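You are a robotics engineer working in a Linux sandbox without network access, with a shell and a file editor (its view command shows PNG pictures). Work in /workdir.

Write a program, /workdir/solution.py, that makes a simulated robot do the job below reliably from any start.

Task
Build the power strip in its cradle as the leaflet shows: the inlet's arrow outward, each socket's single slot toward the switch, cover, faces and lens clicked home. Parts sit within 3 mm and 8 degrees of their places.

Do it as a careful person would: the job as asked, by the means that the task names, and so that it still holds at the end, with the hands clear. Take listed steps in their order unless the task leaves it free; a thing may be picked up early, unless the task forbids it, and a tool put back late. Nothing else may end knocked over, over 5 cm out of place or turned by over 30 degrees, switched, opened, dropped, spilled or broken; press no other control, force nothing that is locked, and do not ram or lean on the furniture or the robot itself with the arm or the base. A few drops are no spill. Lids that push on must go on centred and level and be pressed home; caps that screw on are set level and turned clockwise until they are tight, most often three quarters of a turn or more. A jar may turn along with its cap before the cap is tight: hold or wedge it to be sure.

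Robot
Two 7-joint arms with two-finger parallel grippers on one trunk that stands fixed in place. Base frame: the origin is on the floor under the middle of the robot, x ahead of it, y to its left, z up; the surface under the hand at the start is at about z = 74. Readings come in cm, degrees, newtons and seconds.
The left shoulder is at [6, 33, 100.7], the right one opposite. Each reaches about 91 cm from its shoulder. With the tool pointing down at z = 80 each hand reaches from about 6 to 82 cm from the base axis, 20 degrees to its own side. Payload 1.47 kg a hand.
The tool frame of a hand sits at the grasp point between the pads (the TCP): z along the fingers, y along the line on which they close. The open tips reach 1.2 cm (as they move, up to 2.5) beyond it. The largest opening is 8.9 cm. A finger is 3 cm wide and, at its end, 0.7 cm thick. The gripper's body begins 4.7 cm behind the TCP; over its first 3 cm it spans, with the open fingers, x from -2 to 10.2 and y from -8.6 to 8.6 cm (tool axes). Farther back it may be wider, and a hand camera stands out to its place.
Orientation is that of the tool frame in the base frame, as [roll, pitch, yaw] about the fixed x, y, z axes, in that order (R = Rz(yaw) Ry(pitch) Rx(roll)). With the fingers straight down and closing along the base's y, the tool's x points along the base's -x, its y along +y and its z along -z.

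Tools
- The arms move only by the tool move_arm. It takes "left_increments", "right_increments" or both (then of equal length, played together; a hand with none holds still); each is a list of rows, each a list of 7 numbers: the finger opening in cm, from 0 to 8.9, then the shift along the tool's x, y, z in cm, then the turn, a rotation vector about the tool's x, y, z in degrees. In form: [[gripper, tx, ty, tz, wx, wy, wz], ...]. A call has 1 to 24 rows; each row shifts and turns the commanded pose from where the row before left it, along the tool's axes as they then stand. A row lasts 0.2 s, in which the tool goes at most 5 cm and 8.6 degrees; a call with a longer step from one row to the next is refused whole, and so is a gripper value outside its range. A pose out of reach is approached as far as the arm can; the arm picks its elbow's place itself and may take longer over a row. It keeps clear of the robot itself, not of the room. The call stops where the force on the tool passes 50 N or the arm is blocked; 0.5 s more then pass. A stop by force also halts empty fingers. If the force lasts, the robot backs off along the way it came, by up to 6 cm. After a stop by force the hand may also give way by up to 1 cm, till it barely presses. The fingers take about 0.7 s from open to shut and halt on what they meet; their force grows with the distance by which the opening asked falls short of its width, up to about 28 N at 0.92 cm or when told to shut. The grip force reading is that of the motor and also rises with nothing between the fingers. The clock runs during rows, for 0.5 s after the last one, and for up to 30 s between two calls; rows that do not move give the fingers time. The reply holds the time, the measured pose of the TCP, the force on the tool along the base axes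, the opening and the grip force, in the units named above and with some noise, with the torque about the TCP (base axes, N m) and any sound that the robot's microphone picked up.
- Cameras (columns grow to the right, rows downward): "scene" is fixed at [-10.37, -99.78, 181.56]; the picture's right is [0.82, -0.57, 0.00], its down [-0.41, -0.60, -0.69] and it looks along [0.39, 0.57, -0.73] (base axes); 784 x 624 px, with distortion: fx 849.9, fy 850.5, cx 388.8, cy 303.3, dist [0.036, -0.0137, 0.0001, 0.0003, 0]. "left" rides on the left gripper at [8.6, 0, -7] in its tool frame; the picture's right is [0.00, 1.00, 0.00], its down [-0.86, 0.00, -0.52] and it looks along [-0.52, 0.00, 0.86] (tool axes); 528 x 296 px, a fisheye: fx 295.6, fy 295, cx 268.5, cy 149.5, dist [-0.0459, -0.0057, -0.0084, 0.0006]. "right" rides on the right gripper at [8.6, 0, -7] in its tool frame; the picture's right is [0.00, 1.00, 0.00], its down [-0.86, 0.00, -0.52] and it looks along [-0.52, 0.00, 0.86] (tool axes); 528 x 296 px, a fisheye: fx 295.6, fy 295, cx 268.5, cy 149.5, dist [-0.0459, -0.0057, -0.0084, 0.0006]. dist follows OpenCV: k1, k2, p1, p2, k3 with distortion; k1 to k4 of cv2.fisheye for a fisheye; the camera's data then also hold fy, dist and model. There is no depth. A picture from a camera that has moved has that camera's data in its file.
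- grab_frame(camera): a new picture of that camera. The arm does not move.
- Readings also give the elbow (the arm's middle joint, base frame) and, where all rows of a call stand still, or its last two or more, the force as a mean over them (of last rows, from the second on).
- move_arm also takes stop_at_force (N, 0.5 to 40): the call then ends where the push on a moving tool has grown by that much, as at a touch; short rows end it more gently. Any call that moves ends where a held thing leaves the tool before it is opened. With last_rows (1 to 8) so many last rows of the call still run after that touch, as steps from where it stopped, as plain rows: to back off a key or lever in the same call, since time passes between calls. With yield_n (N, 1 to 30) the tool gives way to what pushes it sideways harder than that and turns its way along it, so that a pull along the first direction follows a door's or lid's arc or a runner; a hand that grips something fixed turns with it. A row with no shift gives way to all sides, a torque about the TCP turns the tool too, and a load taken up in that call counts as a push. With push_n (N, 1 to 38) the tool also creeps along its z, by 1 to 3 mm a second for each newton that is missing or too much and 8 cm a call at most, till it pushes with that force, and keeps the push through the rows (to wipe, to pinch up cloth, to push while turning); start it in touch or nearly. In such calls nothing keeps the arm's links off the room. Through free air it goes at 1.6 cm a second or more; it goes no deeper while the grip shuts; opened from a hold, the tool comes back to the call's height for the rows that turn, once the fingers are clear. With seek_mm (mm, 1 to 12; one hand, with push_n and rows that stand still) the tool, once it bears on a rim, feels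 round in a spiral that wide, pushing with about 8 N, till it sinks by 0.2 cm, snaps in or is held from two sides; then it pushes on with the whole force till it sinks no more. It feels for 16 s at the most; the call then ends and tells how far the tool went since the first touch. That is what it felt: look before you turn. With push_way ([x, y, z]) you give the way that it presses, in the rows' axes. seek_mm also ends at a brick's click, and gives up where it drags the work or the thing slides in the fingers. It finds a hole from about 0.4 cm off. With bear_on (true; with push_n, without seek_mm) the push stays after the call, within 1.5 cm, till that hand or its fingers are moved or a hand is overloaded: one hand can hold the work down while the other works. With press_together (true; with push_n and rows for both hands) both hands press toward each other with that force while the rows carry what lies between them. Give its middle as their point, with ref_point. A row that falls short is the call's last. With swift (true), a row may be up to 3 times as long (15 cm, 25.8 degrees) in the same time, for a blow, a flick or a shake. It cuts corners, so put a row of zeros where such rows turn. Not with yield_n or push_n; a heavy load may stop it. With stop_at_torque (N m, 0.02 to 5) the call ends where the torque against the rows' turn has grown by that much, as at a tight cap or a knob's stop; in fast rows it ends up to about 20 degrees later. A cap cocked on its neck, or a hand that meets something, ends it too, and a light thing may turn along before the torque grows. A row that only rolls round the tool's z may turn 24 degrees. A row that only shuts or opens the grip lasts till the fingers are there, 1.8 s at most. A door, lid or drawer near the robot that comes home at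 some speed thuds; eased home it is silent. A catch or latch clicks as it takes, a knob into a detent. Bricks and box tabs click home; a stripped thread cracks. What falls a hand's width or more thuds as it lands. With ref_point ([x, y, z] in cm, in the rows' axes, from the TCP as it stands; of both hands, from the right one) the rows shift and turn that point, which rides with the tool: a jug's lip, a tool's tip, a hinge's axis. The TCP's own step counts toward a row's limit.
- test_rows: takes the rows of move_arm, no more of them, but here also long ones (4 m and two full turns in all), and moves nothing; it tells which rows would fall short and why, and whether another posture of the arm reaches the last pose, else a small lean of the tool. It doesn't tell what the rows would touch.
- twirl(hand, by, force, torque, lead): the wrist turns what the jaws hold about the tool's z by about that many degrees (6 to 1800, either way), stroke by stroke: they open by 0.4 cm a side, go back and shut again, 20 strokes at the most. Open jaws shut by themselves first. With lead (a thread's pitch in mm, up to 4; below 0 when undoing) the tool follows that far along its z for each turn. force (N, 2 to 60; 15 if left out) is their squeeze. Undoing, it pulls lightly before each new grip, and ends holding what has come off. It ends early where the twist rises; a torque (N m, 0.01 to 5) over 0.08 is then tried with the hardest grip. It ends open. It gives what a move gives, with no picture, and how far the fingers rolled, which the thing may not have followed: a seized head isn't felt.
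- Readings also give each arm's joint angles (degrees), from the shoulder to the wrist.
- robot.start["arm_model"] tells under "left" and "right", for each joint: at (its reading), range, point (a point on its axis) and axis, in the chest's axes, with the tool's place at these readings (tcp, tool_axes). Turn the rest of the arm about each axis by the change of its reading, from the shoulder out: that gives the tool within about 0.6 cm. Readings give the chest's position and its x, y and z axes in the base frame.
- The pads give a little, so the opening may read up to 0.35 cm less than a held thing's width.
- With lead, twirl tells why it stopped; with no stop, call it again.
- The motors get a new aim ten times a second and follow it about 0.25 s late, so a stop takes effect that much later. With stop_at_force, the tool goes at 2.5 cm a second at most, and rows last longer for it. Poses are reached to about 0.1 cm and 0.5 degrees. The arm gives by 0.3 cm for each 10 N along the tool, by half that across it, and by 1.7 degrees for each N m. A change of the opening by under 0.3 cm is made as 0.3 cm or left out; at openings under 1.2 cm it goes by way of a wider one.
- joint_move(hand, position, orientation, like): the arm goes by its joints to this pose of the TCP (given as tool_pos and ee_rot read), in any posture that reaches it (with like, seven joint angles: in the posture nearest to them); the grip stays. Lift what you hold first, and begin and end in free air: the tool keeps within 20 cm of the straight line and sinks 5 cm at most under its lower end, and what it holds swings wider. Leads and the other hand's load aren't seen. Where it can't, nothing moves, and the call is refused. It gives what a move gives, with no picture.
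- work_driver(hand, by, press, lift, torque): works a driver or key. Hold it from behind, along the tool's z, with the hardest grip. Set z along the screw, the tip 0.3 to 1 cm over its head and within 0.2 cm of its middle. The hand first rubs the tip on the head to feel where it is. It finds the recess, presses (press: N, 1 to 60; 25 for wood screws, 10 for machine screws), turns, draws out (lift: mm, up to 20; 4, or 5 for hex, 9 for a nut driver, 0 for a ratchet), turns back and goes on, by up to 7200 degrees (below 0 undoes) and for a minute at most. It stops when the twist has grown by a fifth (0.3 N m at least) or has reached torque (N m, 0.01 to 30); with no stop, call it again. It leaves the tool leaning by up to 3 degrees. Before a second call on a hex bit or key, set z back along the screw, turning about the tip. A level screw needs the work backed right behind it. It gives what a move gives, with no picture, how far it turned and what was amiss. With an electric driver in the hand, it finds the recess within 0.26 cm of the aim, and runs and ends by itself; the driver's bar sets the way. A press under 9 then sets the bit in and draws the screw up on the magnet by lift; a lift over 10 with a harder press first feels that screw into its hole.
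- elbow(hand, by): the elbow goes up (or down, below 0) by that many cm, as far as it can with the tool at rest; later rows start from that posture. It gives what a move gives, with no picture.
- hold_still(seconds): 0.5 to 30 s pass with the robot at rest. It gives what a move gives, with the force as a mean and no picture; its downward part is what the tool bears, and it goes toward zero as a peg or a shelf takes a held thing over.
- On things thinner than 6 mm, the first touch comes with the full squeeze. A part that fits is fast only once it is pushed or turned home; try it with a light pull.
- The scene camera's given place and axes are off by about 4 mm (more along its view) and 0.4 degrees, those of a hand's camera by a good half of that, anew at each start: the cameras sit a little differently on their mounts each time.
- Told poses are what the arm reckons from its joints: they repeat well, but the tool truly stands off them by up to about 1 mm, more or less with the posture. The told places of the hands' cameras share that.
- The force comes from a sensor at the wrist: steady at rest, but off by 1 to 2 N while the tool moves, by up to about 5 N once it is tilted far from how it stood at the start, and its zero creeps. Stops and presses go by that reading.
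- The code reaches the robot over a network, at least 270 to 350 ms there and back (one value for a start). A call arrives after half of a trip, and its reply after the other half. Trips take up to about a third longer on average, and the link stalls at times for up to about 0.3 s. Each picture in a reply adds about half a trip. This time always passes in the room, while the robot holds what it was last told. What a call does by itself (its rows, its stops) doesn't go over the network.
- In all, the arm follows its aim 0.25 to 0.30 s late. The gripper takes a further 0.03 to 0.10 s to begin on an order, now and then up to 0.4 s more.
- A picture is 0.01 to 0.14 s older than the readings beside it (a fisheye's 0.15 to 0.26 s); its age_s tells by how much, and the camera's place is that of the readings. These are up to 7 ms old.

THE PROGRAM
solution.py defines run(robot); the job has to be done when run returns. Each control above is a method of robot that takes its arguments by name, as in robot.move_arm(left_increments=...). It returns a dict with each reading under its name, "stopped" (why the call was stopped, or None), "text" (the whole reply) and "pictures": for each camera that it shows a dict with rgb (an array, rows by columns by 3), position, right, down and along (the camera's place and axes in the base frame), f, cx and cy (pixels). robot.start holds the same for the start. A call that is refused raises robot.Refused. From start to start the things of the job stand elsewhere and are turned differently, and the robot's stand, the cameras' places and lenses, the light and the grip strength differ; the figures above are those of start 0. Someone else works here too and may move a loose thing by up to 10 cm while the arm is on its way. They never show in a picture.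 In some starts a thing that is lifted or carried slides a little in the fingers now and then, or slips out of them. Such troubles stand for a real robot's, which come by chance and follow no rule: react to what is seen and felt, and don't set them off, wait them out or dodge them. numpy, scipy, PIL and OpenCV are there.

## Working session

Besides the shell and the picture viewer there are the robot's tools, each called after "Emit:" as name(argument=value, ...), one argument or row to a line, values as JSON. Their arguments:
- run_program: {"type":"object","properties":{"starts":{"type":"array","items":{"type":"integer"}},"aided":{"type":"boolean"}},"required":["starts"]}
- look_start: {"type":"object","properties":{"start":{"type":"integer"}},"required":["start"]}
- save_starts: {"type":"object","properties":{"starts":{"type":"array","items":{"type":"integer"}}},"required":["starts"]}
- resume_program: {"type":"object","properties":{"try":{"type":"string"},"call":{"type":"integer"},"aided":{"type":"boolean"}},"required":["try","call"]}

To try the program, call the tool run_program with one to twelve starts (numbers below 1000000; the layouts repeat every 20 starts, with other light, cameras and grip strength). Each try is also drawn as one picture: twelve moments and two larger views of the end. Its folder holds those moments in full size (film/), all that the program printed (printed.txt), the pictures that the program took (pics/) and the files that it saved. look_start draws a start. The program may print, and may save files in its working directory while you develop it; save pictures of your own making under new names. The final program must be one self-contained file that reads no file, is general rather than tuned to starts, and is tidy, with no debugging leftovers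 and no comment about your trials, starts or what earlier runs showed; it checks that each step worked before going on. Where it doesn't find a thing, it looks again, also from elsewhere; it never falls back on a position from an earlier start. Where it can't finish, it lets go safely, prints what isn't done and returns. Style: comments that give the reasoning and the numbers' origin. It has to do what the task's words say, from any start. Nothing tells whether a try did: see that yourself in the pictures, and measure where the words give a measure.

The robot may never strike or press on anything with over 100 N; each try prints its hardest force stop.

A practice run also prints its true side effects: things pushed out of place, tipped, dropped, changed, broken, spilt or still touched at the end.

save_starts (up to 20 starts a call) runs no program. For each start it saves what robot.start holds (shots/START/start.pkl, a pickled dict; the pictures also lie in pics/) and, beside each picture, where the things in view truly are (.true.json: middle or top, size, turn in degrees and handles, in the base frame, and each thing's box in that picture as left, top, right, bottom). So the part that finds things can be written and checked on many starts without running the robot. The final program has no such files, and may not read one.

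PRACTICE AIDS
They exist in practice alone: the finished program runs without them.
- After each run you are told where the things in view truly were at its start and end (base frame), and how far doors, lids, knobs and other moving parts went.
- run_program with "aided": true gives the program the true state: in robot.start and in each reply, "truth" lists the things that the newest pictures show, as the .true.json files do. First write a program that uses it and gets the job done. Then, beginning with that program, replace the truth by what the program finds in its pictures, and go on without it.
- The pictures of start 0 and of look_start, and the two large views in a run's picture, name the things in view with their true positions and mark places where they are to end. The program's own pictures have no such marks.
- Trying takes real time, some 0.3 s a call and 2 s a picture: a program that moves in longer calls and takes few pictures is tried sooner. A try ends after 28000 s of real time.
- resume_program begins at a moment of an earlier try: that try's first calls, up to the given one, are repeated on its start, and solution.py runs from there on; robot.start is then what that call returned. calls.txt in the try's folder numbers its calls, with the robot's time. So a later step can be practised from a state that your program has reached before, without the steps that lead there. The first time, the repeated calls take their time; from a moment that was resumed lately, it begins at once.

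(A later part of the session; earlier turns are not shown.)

```bash
cd /workdir && ls && wc -l src/* && cat mk.sh && cat res.sh && cat dev/lg.sh
```

```text
__pycache__
dev
final_v1.py
mk.sh
pics
res.sh
runs
shots
solution.py
src
start0
    70 src/a_base.py
   286 src/b_vision.py
   227 src/c_parts.py
   412 src/d_find.py
   204 src/e_arm.py
   188 src/f_bench.py
   253 src/g_hands.py
   215 src/h_plan.py
   384 src/i_job.py
  2239 total
#!/bin/bash
# dev build: mk.sh [extra python line]; final build: mk.sh final
cd /workdir
if [ "$1" = final ]; then cat src/*.py | grep -v '  #D$' | sed 's/#F //' > solution.py
else (cat src/*.py dev/hook.py; echo "DEV_STEPS=99"; echo "$1") > solution.py; fi
python3 -m py_compile solution.py && wc -l solution.py
#!/bin/bash
# res.sh RUN CALL [extra line]: dev build that goes on from that run's saved state
cd /workdir; ./mk.sh "$3"
python3 - $1 $2 >> solution.py <<'P'
import sys,glob,base64,zlib
r=sys.argv[1].split(':'); f=glob.glob('/workdir/runs/%03d_%s/state%04d.pkl'%(int(r[0]),'start'+r[1] if r[1:] else '*',int(sys.argv[2])))[0]
print('RESUME=(%d,%r)'%(int(sys.argv[2]),base64.b64encode(zlib.compress(open(f,'rb').read())).decode()))
P
#!/bin/bash
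# lg.sh RUN START [from line] [n]
grep -v "^    \.\|elbow\|^Trying again\|  thing \|calibrated\|stand \[\|swing\|^Looking" /workdir/runs/$(printf %03d $1)_start$2/log.txt | sed 's/np.float64//g; s/array//; s/\(\.[0-9][0-9]\)[0-9]*/\1/g; s/  */ /g' | cut -c1-150 | tail -n +${3:-1} | head -${4:-70}
```

```bash
cd /workdir && cat src/i_job.py | head -520
```

```text
# --------------------------------------------------------------------------------------------------
# The job
# --------------------------------------------------------------------------------------------------

# The leaflet's steps: what goes where, in the shell's frame.
STEPS = ([(SHELL, shift())]
         + [(RAIL, shift(RAIL_X, s * RAIL_Y, FLOOR)) for s in SIDES]
         + [(INLET, shift(INLET_X, 0, FLOOR)), (SWITCH, shift(SWITCH_X, 0, FLOOR)), (RESISTOR, shift(LAMP_X, 0, 1.15))]
         + [(BLOCK, shift(x, 0, FLOOR)) for x in SOCKETS[::-1]]
         + [(SHUTTER, shift(x, 0, FLOOR + 1.7)) for x in SOCKETS[::-1]]
         + [(COVER, shift(0, 0, RIM))]
         + [(FACE, shift(x, 0, RIM + LID - 0.7)) for x in SOCKETS]
         + [(LENS, shift(LAMP_X, 0, RIM + LID - 0.66))])
CLICKS = (COVER, FACE, LENS)
DROP_IN = (SHELL, RESISTOR)  # these have play in their seats; all others are push fits
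FIRM = 33.0  # newtons; leaves room under the 50 N stop for the jolt when a part slides in
HARD = 40.0  # for a catch that has not yet taken: the tightest need about 35
TRIES = 8  # for each step
# Where to try a part that misses its seat (tool's x and y). The pads centre it, so a miss is mostly along them.
NUDGES = 0.1 * np.array([(0, 0), (-1, 0), (1, 0), (0, 0), (0, 1), (0, -1), (-2, 0), (2, 0),
                         (-1, 1), (-1, -1), (1, 1), (1, -1)])
SOFTNESS = 0.07  # cm that the arm stays behind its aim for each newton


class Job(Planner):
    def __init__(self, robot):
        super().__init__(robot)
        self.refused = robot.Refused
        self.done = 0  # how many of the leaflet's steps
        self.strip = None  # the shell's frame: where it is to go, then where it is
        self.trims = {}  # for each hand and kind of part, the nudge with which the last one went in

    def look_closely(self, plan):
        """From over the thing. Gives it as now seen, or None if it no longer lies like that."""
        arm, old = plan.arm, plan.thing
        kind = old.kind
        self.last_seen[kind.part] = old.middle
        arm.opening = plan.opening
        view = self.look_from(arm, self.raised(arm, old.pose @ plan.grasp, CLEAR + 5 * kind.long))
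        self.bench.note(view, old)
        thing = min(self.bench.loose(kind.part), key=lambda t: norm(t.middle - old.middle), default=None)
        if thing is None or thing.kind is not kind or thing.might_be or norm(thing.middle - old.middle) > 2.5:
            return None
        view = view.behind(t for t in self.bench.things if t is not thing)
        if kind.stray and len(edge_support(view, thing)) < 20:  # hidden from here, but it has been seen from all round
            return thing
        thing.pose = fit_thing(thing, view, 0.4).pose
        dbg_view("close", view, [thing])  #D
        dbg("close", kind.name, thing.middle, heading(thing.pose), edge_support(view, thing).mean())  #D
        if not shows_lengthwise(view, thing):
            self.bench.things.remove(thing)
            return None
        period = 360 / kind.turns  # of the ways round that look alike, the one it was planned with
        thing.pose = thing.pose @ turn(z=period * round(wrap(heading(old.pose) - heading(thing.pose)) / period))
        return thing if abs(wrap(heading(old.pose) - heading(thing.pose))) < 12 else None

    def grasp(self, plan):
        """Shut the fingers on the thing between them."""
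        arm, thing = plan.arm, plan.thing
        least = min(plan.width, thing.kind.part.size.min()) if plan.action == "set down" else plan.width
        arm.grip(least - 1.2)
        self.bench.things.remove(thing)
        width = arm.width
        if not least - 0.45 < width < plan.width + 0.25:
            arm.grip(max(plan.opening, width + RELEASE))
            raise Trouble(f"the fingers shut to {width:.1f} cm on the {thing.kind.name}")
        # The pads square the part up and centre it; along them it stays where it stood.
        x = untwist(inv(arm.pose) @ thing.pose @ plan.grasp)
        arm.load = thing, twist([x[0], 0, x[2], 0, x[4], 0]) @ inv(plan.grasp)
        arm.held_width, arm.snapped = min(width, least), False
        dbg("held", arm.width, x)  #D

    def pick(self, plan):
        arm, thing = plan.arm, plan.thing
        T = thing.pose @ plan.grasp
        if norm((arm.aim - T)[:2, 3]) > 1.0 or norm(untwist(inv(arm.aim) @ T)[3:]) > 4:
            self.travel(arm, T)
        if arm.sink(T, TOUCH) > 0.3:
            raise Trouble(f"the fingers met something beside the {thing.kind.name}")
        view = arm.look().behind(t for t in self.bench.things if t is not thing)
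        view.screens += [(hand_shape(round(giver.width, 1)), giver.pose) for giver in self.arms if giver.load]
        if len(edge_support(view, thing)) > 20:  # from so low down a neighbour may hide it
            seen = fit_thing(thing, view, 0.2)
            dbg_view("bottom", view, [seen])  #D
            dbg("bottom", seen.middle - thing.middle, heading(seen.pose) - heading(thing.pose), edge_support(view, seen).mean())  #D
            if not shows(view, seen) or norm(seen.middle - thing.middle) > 0.8:
                raise Trouble(f"the {thing.kind.name} is not between the fingers")
            thing.pose = seen.pose
        T = thing.pose @ plan.grasp
        if norm((arm.pose - T)[:3, 3]) > 0.2:
            arm.go(between(arm.aim, shift(z=0.3) @ T) + [T])
        if thing.kind.long and thing.kind.size[2] < 1.6:  # a fallen rail: the fingertips have to be on the table
            arm.sink(T, 3.0, beyond=0.4, step=0.1)
        self.grasp(plan)
        # A rail that fell into the shell may be wedged there, and would lift it. Sliding it to and fro on its
        # way out of the 0.8 cm deep clips turns the friction sideways, where the cradle takes it.
        if thing.kind is RAIL and any(gap(SHELL.shape, t.pose, RAIL.shape, thing.pose) < 0.2
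                                      for t in self.bench.all_of(SHELL)):
            along = thing.pose[:2, 0]
            arm.go([shift(*0.35 * np.sin(i * np.pi / 2) * along, i / 30) @ arm.aim for i in range(1, 25)])

    def strip_offset(self, view):
        """How far the strip shows from where it is reckoned to be: the arm's own error, and the shell's play."""
        fixed = self.bench.fixed()
        marks = [t for t in fixed if t.kind is not CRADLE]
        if sum(len(edge_support(view.behind(u for u in fixed if u is not t), t)) for t in marks) < 40:
            marks = fixed
        centre, back = shift(*view.tool[:3, 3]), inv(view.pose)

        def offset(x):
            return centre @ twist([x[0], x[1], 0, 0, 0, x[2]]) @ inv(centre)

        terms = [(view.behind(u for u in fixed if u is not t), t.kind.shape, lambda x, t=t: back @ offset(x) @ t.pose)
                 for t in marks]
        x, fit = fit_edges(terms, [0.1, 0.1, 0.2])
        dbg("strip", x, fit)  #D
        dbg_terms("strip", view, terms, x)  #D
        return offset(x)

    def sight_load(self, arm, view):
        """Bring up to date where the part is in the fingers. Gives whether it has stayed as it was taken.

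        Sizes that are off by a hair make a small part seem nearer or farther, so only what it has moved
        across the line of sight counts.
        """
        thing, held = arm.load
        middle, back = shift(*apply(held, thing.kind.middle) * (0, 0, 1)), inv(view.pose) @ view.tool
        sight = (middle - inv(back))[:3, 3] * (1, 0, 1)
        sight /= norm(sight)

        def moved(x):
            return middle @ twist(x[:6] + x[6] * np.r_[sight, 0, 0, 0]) @ inv(middle) @ held

        small = thing.kind.small
        terms = [(view, thing.kind.shape, lambda x: back @ moved(x))]
        still, fit = fit_edges(terms, [0.06, 0.05, 0.02, 0.2, 0.3, 0.2, 0.15 if small else 0.02], search=False)
        slid, better = fit_edges(terms, [0.3, 0.05, 0.3, 0.2, 3.0, 0.2, 0.02])
        across = np.cross(sight, slid[:3])[1]
        dbg("load", still, fit, slid, better, "across", across)  #D
        dbg_terms("load", view, terms, slid if better > fit + 0.07 else still)  #D
        if max(fit, better) < 0.3:
            raise Trouble(f"the {thing.kind.name} does not sit right in the fingers")
        stayed = better < fit + 0.07 or (small and abs(across) < 0.08 and abs(slid[4]) < 3)
        arm.load = thing, moved((still if stayed else slid) * (1, 1, 1, 1, 1, 1, 0))
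        return stayed

    def sight(self, arm, goal):
        """The tool's pose that brings the part to its goal in the strip.

        One picture shows both the part in the fingers and the strip under it, so most errors cancel.
        """
        view = arm.look()
        self.sight_load(arm, view)
        thing, held = arm.load
        return self.strip_offset(view.behind([Thing(thing.kind, view.tool @ held)])) @ goal @ inv(held)

    def let_go(self, arm):
        arm.load = None
        arm.grip(arm.width + RELEASE)
        arm.rise(4.0)

    def press(self, arm, T, force=FIRM):
        """Push down toward T till the force is reached. Gives how far above T the tool is then."""
        return arm.sink(T, force, beyond=0.5 + force * SOFTNESS, step=0.16)

    def seat(self, arm, T):
        """Set the part down at T, and push it home if it needs that. Gives how far it is still up, 0 if it is in."""
        kind = arm.load[0].kind
        touched = high = arm.sink(T, TOUCH, beyond=0.8, step=0.3)
        dbg("touch", kind.name, (arm.pose - T)[:3, 3], untwist(arm.pose @ inv(T))[3:], arm.force)  #D
        if kind not in DROP_IN and touched < 1.2:
            T = shift(*(arm.pose - T)[:2, 3]) @ T  # the seat's bevel has led the hand to the middle
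            if touched > 0.5:  # on the rim: a harder push would end in a blow when it slides in
                high = self.press(arm, T, FIRM * 0.6)
            if high < 0.5 and not arm.snapped:
                high = self.press(arm, T, FIRM / 2 if kind is RAIL else FIRM)
            dbg("pressed", kind.name, (arm.pose - T)[:3, 3], untwist(arm.pose @ inv(T))[3:], arm.force)  #D
        return high * (not arm.snapped and high > (0.5 if touched - high > 0.2 or kind is RESISTOR else 0.25))

    def inspect(self, arm, thing):
        """The thing in the strip as a picture shows it, and how far its worst corner is from its place."""
        arm.grip(OPEN)
        view = arm.look()
        there = Thing(thing.kind, self.strip_offset(view.behind([thing])) @ thing.pose)
        view = view.behind(self.bench.fixed())
        seen = fit_thing(there, view, 0.06, 0.25)
        if not shows_lengthwise(view, seen):
            seen = fit_thing(there, view, 0.4, 0.4)
        dbg("after", untwist(inv(there.pose) @ seen.pose), seen.apart(there), edge_support(view, seen).mean())  #D
        dbg_view("after", view, [seen])  #D
        return (seen, seen.apart(there)) if shows_lengthwise(view, seen) else (None, np.inf)

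    def press_top(self, arm, thing):
        """Push the part down with the shut fingertips, which stand over it. Gives whether it is home.

        A part that rests on its catches is only 0.15 cm up, so for those the snap is what counts.
        """
        arm.grip(0.0)
        top = thing.pose[2, 3] + thing.kind.shape.high[2]
        T = shift(z=top - lowest(hand_shape(0.0), arm.aim)) @ arm.aim
        high = arm.sink(T, TOUCH, beyond=0.5, step=0.3)
        for force in (HARD, HARD) if thing.kind in CLICKS else (FIRM,):
            if -0.4 < high < 0.8 and not arm.snapped:
                high = self.press(arm, T, force)
        dbg("press_top", high, arm.snapped)  #D
        arm.rise(3.0)
        return arm.snapped and abs(high) < 0.4 if thing.kind in CLICKS else abs(high) < 0.25

    def bring_home(self, arm, goal):
        """Carry the part to its goal and push it in; where it misses the seat, try a little to the side."""
        kind = arm.load[0].kind
        hover = shift(z=2.0 + (kind is COVER))
        T = goal @ inv(arm.load[1])
        self.travel(arm, T)
        if arm.sink(hover @ T, TOUCH) > 0.4:
            raise Trouble(f"the {kind.name} met something over its place")
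        for nudge in self.trims.get((arm.hand, kind.name), 0.0) + NUDGES:
            T = self.sight(arm, goal) @ shift(*nudge)
            if not self.seat(arm, T):
                dbg("seated", kind.name, arm.hand, untwist(shift(*nudge) @ inv(T) @ arm.pose), nudge, wrap(heading(T) - heading(self.strip)))  #D
                self.trims[arm.hand, kind.name] = np.clip(nudge, -0.1, 0.1)
                return
            arm.go(between(arm.aim, hover @ T, 1.0))
        raise Trouble(f"the {kind.name} does not go into its place")

    def insert(self, plan):
        arm, thing = plan.arm, Thing(plan.thing.kind, plan.goal)
        try:
            self.bring_home(arm, plan.goal)
        except Slip as slip:
            # Right over its seat it may have dropped in; a small part that falls far bounces off.
            off = slip.where - plan.goal[:3, 3]
            if norm(off[:2]) > 1.0 or thing.kind.small and off[2] > 3.0:
                raise
            print(f"Looking in its seat: {slip}")
            dbg("TROUBLE", slip, "over its seat")  #D
            arm.opening = plan.width + RELEASE
            arm.rise(max(0.0, 4.0 - off[2]))
            return self.confirm(arm, thing, pushed=False)
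        self.let_go(arm)
        return self.confirm(arm, thing)

    def confirm(self, arm, thing, pushed=True):
        """Check the part that has just left the fingers in its place, and press it if in doubt."""
        kind = thing.kind
        seen, off = self.inspect(arm, thing)
        good = off < 0.35 and (arm.snapped if kind in CLICKS else pushed or kind is SHELL)
        # A push on the switch's top would work its rocker, and one on a part that fell askew would jam it.
        if not good and kind not in DROP_IN + (SWITCH,) and (pushed or off < 0.45):
            good = self.press_top(arm, thing)
        if not good:  # one picture does not tell how it lies there, so it will be searched for
            self.last_seen[kind] = thing.middle
            raise Trouble(f"the {kind.name} is not home")
        if kind is SHELL:
            thing.pose = self.strip = thing.pose @ twist(untwist(inv(thing.pose) @ seen.pose) * (1, 1, 0, 0, 0, 1))
        thing.loose = False
        self.bench.things.append(thing)

    def set_down(self, arm, goal):
        """Lower what the hand holds till it touches the table, and let go."""
        kind = arm.load[0].kind
        T = goal @ inv(arm.load[1])
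        self.travel(arm, T)
        high = arm.sink(T, TOUCH, beyond=1.5)
        dbg("set down", kind.name, high, arm.force)  #D
        dbg_view("setdown", arm.look(), [])  #D
        self.let_go(arm)
        self.last_seen[kind.part] = goal[:3, 3]

    def put_aside(self, arm):
        """Set what the hand holds on the nearest free place, with the hand turned as it is."""
        thing, held = arm.load
        for spot, angle in itertools.product(self.free_spots(arm.pose[:2, 3], thing.kind)[:150], (0, 45, -45, 90, -90)):
            goal = turn(z=angle) @ arm.pose @ held
            goal = shift(*spot - (*apply(goal, thing.kind.middle)[:2], lowest(thing.kind.shape, goal))) @ goal
            if (self.bench.clear_for(thing.kind, goal)
                    and self.hand_room(arm, goal @ inv(held), arm.width + RELEASE) > 1.0):
                return self.set_down(arm, goal)
        raise Trouble(f"there is no room to put the {thing.kind.name} down")

    def hand_over(self, plan, insertions):
        """Roll the long part over in the air and pass it to the other hand. Gives that hand's plan."""
        giver = plan.arm
        rolled = plan.goal @ plan.grasp
        level = rolled @ turn(x=90 * giver.side)
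        onward = self.taker(plan, plan.thing.kind, insertions)
        self.travel(giver, level)
        try:
            giver.go(between(giver.aim, rolled))
            onward.thing.pose = giver.pose @ giver.load[1] @ inv(plan.goal) @ onward.thing.pose
            self.working, onward.arm.opening = onward.arm, onward.opening
            self.travel(onward.arm, shift(z=CLEAR) @ onward.thing.pose @ onward.grasp)
            self.bench.things.append(onward.thing)
            self.pick(onward)
            giver.load = None
            giver.grip(giver.width + 1.5)
        finally:
            self.bench.things = [t for t in self.bench.things if t is not onward.thing]
            if onward.arm.load:  # draw the open fingers off the part, till there is room to roll back
                away = shift(*-15 * rolled[:3, 2])
                giver.go(between(giver.aim, away @ rolled) + between(away @ rolled, away @ level))
                self.working = giver
                self.park()
                self.working = onward.arm
            else:
                if self.working is onward.arm:
                    self.park()
                self.working = giver
                giver.go(between(giver.aim, level))
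        return onward

    def fit_part(self, part, place):
        """One step of the leaflet, from wherever an earlier attempt has left off."""
        if self.working and self.working.load:
            self.put_aside(self.working)
        insertions = self.insertions(part, self.strip @ place)
        for _ in range(12):
            self.resolve_doubts()
            if len(self.bench.all_of(part)) < part.count:
                self.search(part, self.last_seen.get(part, self.strip[:3, 3]))
                continue
            plan = self.plan(part, insertions)
            dbg("PLAN", plan.thing.kind.name, plan.action, plan.arm.hand, plan.thing.middle, "yaw", heading(plan.thing.pose @ plan.grasp), "lean", lean_of(plan.grasp), plan.width, plan.opening, plan.goal[:3, 3])  #D
            thing = self.look_closely(plan)
            plan = thing and self.pick_plan(thing, Ending(*plan[:6]))
            if not plan:
                continue
            self.pick(plan)
            if plan.action == "hand over":
                plan = self.hand_over(plan, insertions)
            if plan.action == "insert":
                return self.insert(plan)
            if plan.goal is None:
                self.put_aside(plan.arm)
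                continue
            self.set_down(plan.arm, plan.goal)
            if plan.action == "set down" and not thing.kind.stray:
                self.bench.things.append(Thing(thing.kind, plan.goal, np.inf))  # to be found anew
        raise Trouble(f"the {part.name} could not be fitted")

    def attempt(self, action, *arguments):
        """Try again after a setback, up to TRIES times in all."""
        for left in range(TRIES)[::-1]:
            try:
                return action(*arguments)
            except (Trouble, self.refused, ValueError) as trouble:  # the last: a fit that had nothing to work on
                dbg("TROUBLE", trouble, traceback.format_exc() if isinstance(trouble, ValueError) else "")  #D
                if self.working: dbg_view("trouble", self.working.look(), [])  #D
                if not left:
                    raise Trouble(trouble) from None
                print(f"Trying again: {trouble}")
                if isinstance(trouble, Slip):
                    self.last_seen[trouble.part] = trouble.where
        return None

    def build(self):
        if self.strip is None:  #D
            self.strip = self.attempt(self.take_stock).pose @ shift(z=PLATE)  #D
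        #F self.strip = self.attempt(self.take_stock).pose @ shift(z=PLATE)
        while self.done < len(STEPS):
            dbg_state(self)  #D
            if self.done >= DEV_STEPS: return  #D
            self.bench.upset, self.tried = None, []
            self.attempt(self.fit_part, *STEPS[self.done])
            self.done += 1

    def withdraw(self):
        if self.working and self.working.load:
            self.put_aside(self.working)
        self.park()


def run(robot):
    job = Job(robot)
    for action in (job.build, lambda: job.attempt(job.withdraw)):
        try:
            action()
        except Exception as trouble:  # whatever it was, the hands still let go and get clear
            dbg(traceback.format_exc())  #D
            print(f"Stopped: {trouble}")
    left = collections.Counter(kind.name for kind, _ in STEPS[job.done:])
    print("Not done: " + ", ".join(f"{name} ({n})" for name, n in left.items()) if left else "The strip is built.")
```

```bash
cd /workdir && cat src/a_base.py src/c_parts.py
```

```text
"""Build the power strip in its cradle, in the leaflet's order.

Everything is measured with the hand cameras. A survey from above finds the cradle and the parts by their
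colours and edges; a touch gives the table's height, and the cradle serves to calibrate both cameras. Each
part is then looked at again from close by, taken, sighted together with the strip, lowered till it touches,
pressed home and checked. One that has been moved or has fallen is searched for and stood up again.
"""
import collections
import contextlib
import copy
import functools
import itertools

import cv2
import numpy as np
from scipy import ndimage
from scipy.spatial import ConvexHull
from scipy.spatial.transform import Rotation

# --------------------------------------------------------------------------------------------------
# Poses are 4 x 4 matrices; lengths are in cm and angles in degrees.
# --------------------------------------------------------------------------------------------------

inv = np.linalg.inv
norm = np.linalg.norm


def shift(x=0.0, y=0.0, z=0.0):
    T = np.eye(4)
    T[:3, 3] = x, y, z
    return T


def turn(x=0.0, y=0.0, z=0.0):
    """The pose turned by a rotation vector."""
    T = np.eye(4)
    T[:3, :3] = cv2.Rodrigues(np.radians(np.array([x, y, z], float)))[0]
    return T


def twist(v):
    """Six numbers (shift, rotation vector) as a pose."""
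    return shift(*v[:3]) @ turn(*v[3:])


def untwist(T):
    return np.r_[T[:3, 3], Rotation.from_matrix(T[:3, :3]).as_rotvec(degrees=True)]


def apply(T, points):
    return np.asarray(points, float) @ T[:3, :3].T + T[:3, 3]


def wrap(angle):
    return (angle + 180.0) % 360.0 - 180.0


def heading(T):
    """The turn about the vertical, read from the y axis, which a lean of the tool leaves level."""
    return np.degrees(np.arctan2(-T[0, 1], T[1, 1]))


def tool_pose(position, yaw, lean=0.0):
    """Fingers down. At yaw 0 the camera is on the -x side; a lean above 0 lifts it over the tips."""
    return shift(*position) @ turn(z=yaw) @ turn(y=180.0 + lean)


def lean_of(T):
    R = (turn(z=-heading(T)) @ T)[:3, :3]
    return np.degrees(np.arctan2(-R[0, 2], -R[2, 2]))


# --------------------------------------------------------------------------------------------------
# The kit. Sizes were taken from hand-camera pictures of the parts. A part's frame has z = 0 at its
# foot and x along the finished strip, with the switch end at -x.
# --------------------------------------------------------------------------------------------------

TABLE, LIGHT, DARK, RED, AMBER, GREEN, TAKEN = 1, 2, 4, 8, 16, 32, 64  # colour classes, as bits
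PITCH, SOCKETS = 5.2, (-2.6, 2.6, 7.8, 13.0)
INLET_X, SWITCH_X, LAMP_X = -14.2, -10.2, -6.8
RAIL_X, RAIL_Y = 5.01, 1.9
PLATE, FLOOR, RIM, LID = 0.75, 0.3, 1.1, 3.1  # heights of the cradle's plate, the shell's floor and rim, the cover
SIDES = (-1, 1)


def walls(sx, sy, thick, z0, z1, x=0.0):
    """Four walls round a pocket of sx by sy."""
    return ([box(thick, sy + 2 * thick, z0, z1, x + s * (sx + thick) / 2) for s in SIDES]
            + [box(sx + 2 * thick, thick, z0, z1, x, s * (sy + thick) / 2) for s in SIDES])


def patch(sx, sy, z, x=0.0, y=0.0, angle=0.0):
    """The corners of a rectangle on a level face."""
    corners = [(u * sx / 2, v * sy / 2, 0) for u, v in ((-1, -1), (1, -1), (1, 1), (-1, 1))]
    return apply(shift(x, y, z) @ turn(z=angle), corners)


class Kind:
    """One sort of thing: its edges, its coloured patches, and how it can be taken.

    It is looked for where its telltale colours show. turns is how many ways round it looks the same.
    A grip is (turn of the hand from closing along the part's y, width between the pads, height of the
    fingertips over its foot, place along its x); spare grips serve only to bring it nearer.
    """

    def __init__(self, name, shape, paint, telltale=None, count=1, turns=2, grips=(), spare_grips=()):
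        self.name, self.shape, self.paint, self.telltale = name, shape, paint, telltale or paint[0][1]
        self.count, self.turns, self.grips, self.spare_grips = count, turns, list(grips), list(spare_grips)
        self.size = shape.high - shape.low
        self.length = float(self.size.max())
        self.long, self.small = self.length > 9, self.length < 9  # each thing is under 5 cm or 10 cm and more
        self.middle = (shape.high + shape.low) / 2
        self.part, self.lie = self, np.eye(4)  # the kind that it is when upright, and that one's pose in this
        self.toppled = []  # the ways in which it may come to lie after a fall, each a kind of its own

    def lying(self, tilt, turns, angles):
        """The kind that it is when tilted so. angles are the turns of a hand that is to take it."""
        corners = apply(tilt, np.vstack(self.shape.solids))
        low, high = corners.min(0), corners.max(0)
        lie, size = shift(*-(low + high)[:2] / 2, -low[2]) @ tilt, high - low

        def grip(angle, along=0):
            return angle, size[1 - angle // 90 % 2], max(0.1, min(size[2] / 2 - 0.1, 0.25), size[2] - 2.0), along

        paint = [(apply(lie, corners), colour) for corners, colour in self.paint]
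        spare = [grip(0, x) for x in (-3, 3, -6, 6)] if self.long else [grip(90)] * (90 not in angles)
        kind = Kind("toppled " + self.name, self.shape.placed(lie), paint, self.telltale, turns=turns,
                    grips=map(grip, angles), spare_grips=spare)
        kind.part, kind.lie = self, lie
        return kind

    def resembles(self, other):
        return bool(self.telltale & other.telltale) and self.long == other.long

    @property
    def stray(self):
        """Whether it lies in none of the ways in which it can on a bare table."""
        return self is not self.part and self not in self.part.toppled


def cradle_kind():
    plate, mark = box(38.0, 9.2, 0, PLATE), patch(1.17, 0.77, PLATE, -10.0, -4.0)
    guides = [box(0.6, 6.8, PLATE, 1.45, s * 16.35, 0, (0.2 * (s > 0), 0.2 * (s < 0), 0, 0), 0.2) for s in SIDES]
    guides += [box(4.75, 0.55, PLATE, 1.45, s * 13.88, u * 3.125, (0, 0, 0.2 * (u > 0), 0.2 * (u < 0)), 0.2)
               for s in SIDES for u in SIDES]
    shape = Shape([plate] + guides, [mark], step=0.3, rounding=0.08)
    return Kind("cradle", shape, [(plate, LIGHT)] + [(g, DARK | LIGHT) for g in guides] + [(mark, RED)], turns=1)


def shell_kind():
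    solids = [box(31.9, 5.5, 0.05, FLOOR)] + walls(31.4, 5.0, 0.3, 0.1, RIM)
    pockets = [(2.26, 3.06, 0.82, INLET_X), (2.06, 2.66, 1.04, SWITCH_X), (1.08, 2.28, 1.4, LAMP_X)]
    for sx, sy, top, x in pockets + [(3.05, 2.66, 0.72, x) for x in SOCKETS]:
        solids += walls(sx, sy, 0.23, 0.1, top, x)
    for s in SIDES:
        solids += [box(1.22, 0.24, 0.2, 1.8, x, s * 2.37) for x in (-8.6, 5.4)]  # the cover's catches
        solids += [box(0.82, 0.19, 0.2, RIM, x, s * RAIL_Y + u * 0.345) for x in (0.0, 10.4) for u in SIDES]
        solids += [box(0.21, 0.56, 0.2, RIM, RAIL_X + u * 10.17, s * RAIL_Y) for u in SIDES]
        solids += [box(0.35, 0.35, 0.2, 1.8, u * 15.43, s * 2.34) for u in SIDES]
    return Kind("shell", Shape(solids, step=0.3, plain=[0]), [(box(32.0, 5.6, 0, RIM), LIGHT)], turns=1,
                grips=[(0, 5.6, 0.2, x) for x in (0.0, -2.0, 2.0, -4.5, 4.5)])


def cover_kind():
    body = box(32.0, 5.6, 0, LID)
    holes = [patch(3.6, 3.2, LID, x) for x in SOCKETS]
    holes += [patch(0.92, 0.92, LID, LAMP_X), patch(2.19, 2.78, LID, SWITCH_X)]
    paint = [(body, LIGHT)] + [(h, TABLE | DARK) for h in holes]
    return Kind("cover", Shape([body], holes + [patch(31.4, 5.0, 0)], step=0.3, rounding=0.3), paint, turns=1,
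                grips=[(0, 5.6, 1.2, x) for x in (0.0, -2.0, 2.0, -4.5, 4.5)])


def plain_kind(name, paint, prints=(), rounding=0.0, **more):
    """A thing whose coloured solids are all there is to its shape."""
    solids = [corners for corners, _ in paint if np.ptp(corners[:, 2]) > 0]
    return Kind(name, Shape(solids, prints, step=0.3 if np.ptp(solids[0][:, 0]) > 9 else 0.12, rounding=rounding),
                paint, **more)


METAL = AMBER | DARK | GREEN  # brass mirrors the table from the side
ARROW = np.array([(-0.77, 0, 3.0), (0.65, -0.66, 3.0), (0.65, 0.66, 3.0)])
SLOTS = [patch(0.89, 0.26, 1.48, -0.79)] + [patch(0.89, 0.26, 1.48, 0.51, s * 0.75, -30 * s) for s in SIDES]
COPPER = [patch(1.2, 0.4, 1.7, x) for x in (-7.8, -2.6, 2.6, 7.8)]  # over a rail's top edge, 0.9 cm down its sides
COPPER += [patch(1.2, 0.9, s * 0.2, x, 1.25)[:, [0, 2, 1]] for x in (-7.8, -2.6, 2.6, 7.8) for s in SIDES]
ON_REST = [shift(0, s * RAIL_Y, 0.4) for s in SIDES]

CRADLE, SHELL, COVER = cradle_kind(), shell_kind(), cover_kind()
# A rail is taken beside the shell's catch at its middle, and no deeper than the shell's rim allows.
RAIL = plain_kind("rail", [(box(20.0, 0.4, 0, 1.7), METAL)], COPPER, telltale=AMBER, count=2,
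                  grips=[(0, 0.4, 0.95, x) for x in (-2.2, 2.2, -2.8, 2.8)],
                  spare_grips=[(0, 0.4, 0.95, x) for x in (-5, 5, -8, 8)])
REST = plain_kind("rail rest", [(box(10.0, 5.55, 0, 0.42), METAL)]
                  + [(box(1.2, 5.6, 0.42, 1.08, s * 4.4), METAL) for s in SIDES])
RACK = plain_kind("rails on their rest", REST.paint + [(apply(T, RAIL.paint[0][0]), METAL) for T in ON_REST],
                  telltale=AMBER)
INLET = plain_kind("inlet", [(box(2.2, 3.0, 0, 3.0), DARK), (ARROW, LIGHT)], [ARROW], turns=1,
                   grips=[(90, 2.2, 1.6, 0), (0, 3.0, 1.6, 0)])
SWITCH = plain_kind("switch", [(box(2.0, 2.6, 0, 4.03, 0, 0, (0.2,) * 4, 0.2), DARK), (box(1.5, 2.1, 4.03, 4.4), RED)],
                    telltale=DARK | RED, grips=[(0, 2.6, 2.2, 0), (90, 2.0, 2.4, 0)])
RESISTOR = plain_kind("resistor", [(drum(0.5, -1.0, 1.0)[:, [0, 2, 1]] + (0, 0, 0.5), RED)],
                      grips=[(90, 1.0, 0.27, 0)], spare_grips=[(0, 3.8, 0.15, 0)])
BLOCK = plain_kind("contact block", [(box(3.0, 2.6, 0, 1.7), DARK | AMBER)]
                   + [(w, DARK) for w in walls(1.68, 2.22, 0.2, 1.7, 2.04)] + [(box(1.0, 2.68, 0.7, 1.6), METAL)],
                   telltale=DARK, count=4, grips=[(90, 3.0, 0.85, 0), (0, 2.65, 0.5, 0)])
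SHUTTER = plain_kind("shutter", [(box(1.41, 2.01, 0.05, 1.2, 0, 0, (0.15,) * 4, 0.17), AMBER)], count=4,
                     grips=[(0, 2.0, 0.55, 0), (90, 1.4, 0.55, 0)])
FACE = plain_kind("socket face", [(box(4.42, 4.2, 0.63, 1.48), LIGHT), (box(3.5, 3.1, 0, 0.63), LIGHT | DARK)], SLOTS,
                  rounding=0.18, count=4, turns=1, grips=[(0, 4.2, 0.87, 0), (90, 4.4, 0.87, 0)])
LENS = plain_kind("lens", [(drum(0.755, 0.64, 1.44), GREEN), (drum(0.41, 0, 0.64), GREEN | DARK)], turns=12,
                  grips=[(a, 1.5, 0.8, 0) for a in range(0, 180, 30)])
SMALL_KINDS = (INLET, SWITCH, RESISTOR, BLOCK, SHUTTER, FACE, LENS)
for part in (RAIL, COVER):
    part.toppled = [part.lying(turn(x=90) @ turn(z=side), 1, [0]) for side in range(0, 360 // part.turns, 180)]
    part.toppled.append(part.lying(turn(x=180), part.turns, [0]))
# A small toppled part is taken from the sides from which a lean of the hand can tip it toward its feet.
for part in (INLET, SWITCH, BLOCK, SHUTTER, FACE, LENS):
    part.toppled = [part.lying(turn(y=-90) @ turn(z=side), 1, [0]) for side in range(0, 360 // part.turns, 90)]
    part.toppled.append(part.lying(turn(x=180), part.turns, range(0, 360, 90)))


class Thing:
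    def __init__(self, kind, pose, seen_from=0.0):
        self.kind, self.pose = kind, pose
        self.seen_from = seen_from  # how far off the camera was that told what it is; 0 if that is certain
        self.might_be = None  # the kind of part, missing and perhaps toppled, that it could be mistaken for
        self.loose = kind is not CRADLE

    @property
    def middle(self):
        return apply(self.pose, self.kind.middle)

    def moved(self, x):
        """Its pose after a shift and a turn about its middle (six numbers, base axes)."""
        return shift(*self.middle) @ twist(x) @ shift(*-self.middle) @ self.pose

    def apart(self, other):
        """How far its worst corner is from that of another thing of its kind."""
        corners = np.vstack(self.kind.shape.solids)
        return norm(apply(self.pose, corners) - apply(other.pose, corners), axis=1).max()

    def as_tilted(self):
        """A long part as the kind whose way of lying it is nearest to. The hand tilts to match the rest.

        It does not roll for a thin rail, since one finger would be on the table before the other got there.
        """
        ways = [Thing(kind, self.pose @ turn(z=180 * i) @ inv(kind.lie))
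                for kind in [self.kind] + self.kind.toppled for i in range(self.kind.turns)]
        best = max(ways, key=lambda thing: thing.pose[2, 2])
        roll = np.degrees(np.arcsin(best.pose[2, 1])) * (self.kind is RAIL)
        kind = best.kind if abs(roll) < 12 else RAIL.lying(turn(x=roll) @ best.kind.lie, 1, [0])
        return Thing(kind, best.pose @ shift(*best.kind.middle) @ turn(x=-roll) @ shift(*-kind.middle))

    def as_stray(self):
        """A small tilted part as a level thing of a kind of its own, with y the best way to close on it."""
        part, axes = self.kind, self.pose[:3, :3].T
        if part in (RESISTOR, LENS):  # square to the axis of what is round
            x, y, _ = np.cross(axes[1 if part is RESISTOR else 2], (0, 0, 1))
        else:
            x, y, _ = min(axes, key=lambda axis: abs(axis[2]))
        kind = part.lying(turn(z=np.degrees(np.arctan2(x, y))) @ self.pose, 1, [0])
        kind.spare_grips *= part is not RESISTOR  # its leads stand out at the ends
        return Thing(kind, self.pose @ inv(kind.lie))


# --------------------------------------------------------------------------------------------------
# The hand, in the tool's frame. Sizes are the task's, filled in from the other hand's pictures.
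# --------------------------------------------------------------------------------------------------

def tip_reach(width):
    """How far the tips stand beyond the TCP: they swing on 5.47 cm links (found by touch)."""
    return 2.54 - 5.47 + np.sqrt(5.47 ** 2 - (width / 2 - 0.95) ** 2)


def finger_solids(width, more=0.0):
    """Pad, rib and links of both fingers, all grown by more."""
    tip, solids = tip_reach(width), []
    for s in SIDES:
        def slab(wide, inner, outer, z):
            return [(x * (wide + more), s * (width / 2 + y), tip + z + more)
                    for x in SIDES for y in (inner - more, outer + more)]
        solids += [slab(1.5, 0, 0.68, 0) + slab(1.5, 0, 0.68, -4.5),
                   slab(1.2, 0.6, 1.3, -1.0) + slab(1.2, 0.6, 1.3, -4.5),
                   slab(1.9, 0.1, 1.6, -3.9) + slab(1.9, -0.3, 5.2 - 0.12 * width, -6.6)]
    return [np.array(s) for s in solids]


@functools.lru_cache(None)
def finger_shape(width):
    """What the fingers hide from the camera, with a margin for its blur and its mounting."""
    return Shape(finger_solids(width, 0.15), step=0.5)


@functools.lru_cache(None)
def hand_shape(width):
    body = [box(4.0, 17.2, -9.0, -5.2), box(7.2, 11.2, -14.0, -4.7), box(3.0, 6.0, -14.0, -9.0, -5.0),
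            box(7.0, 5.0, -11.0, -5.2, 6.8), box(10.0, 10.0, -30.0, -14.0)]
    return Shape(finger_solids(width) + body, step=0.4)
```

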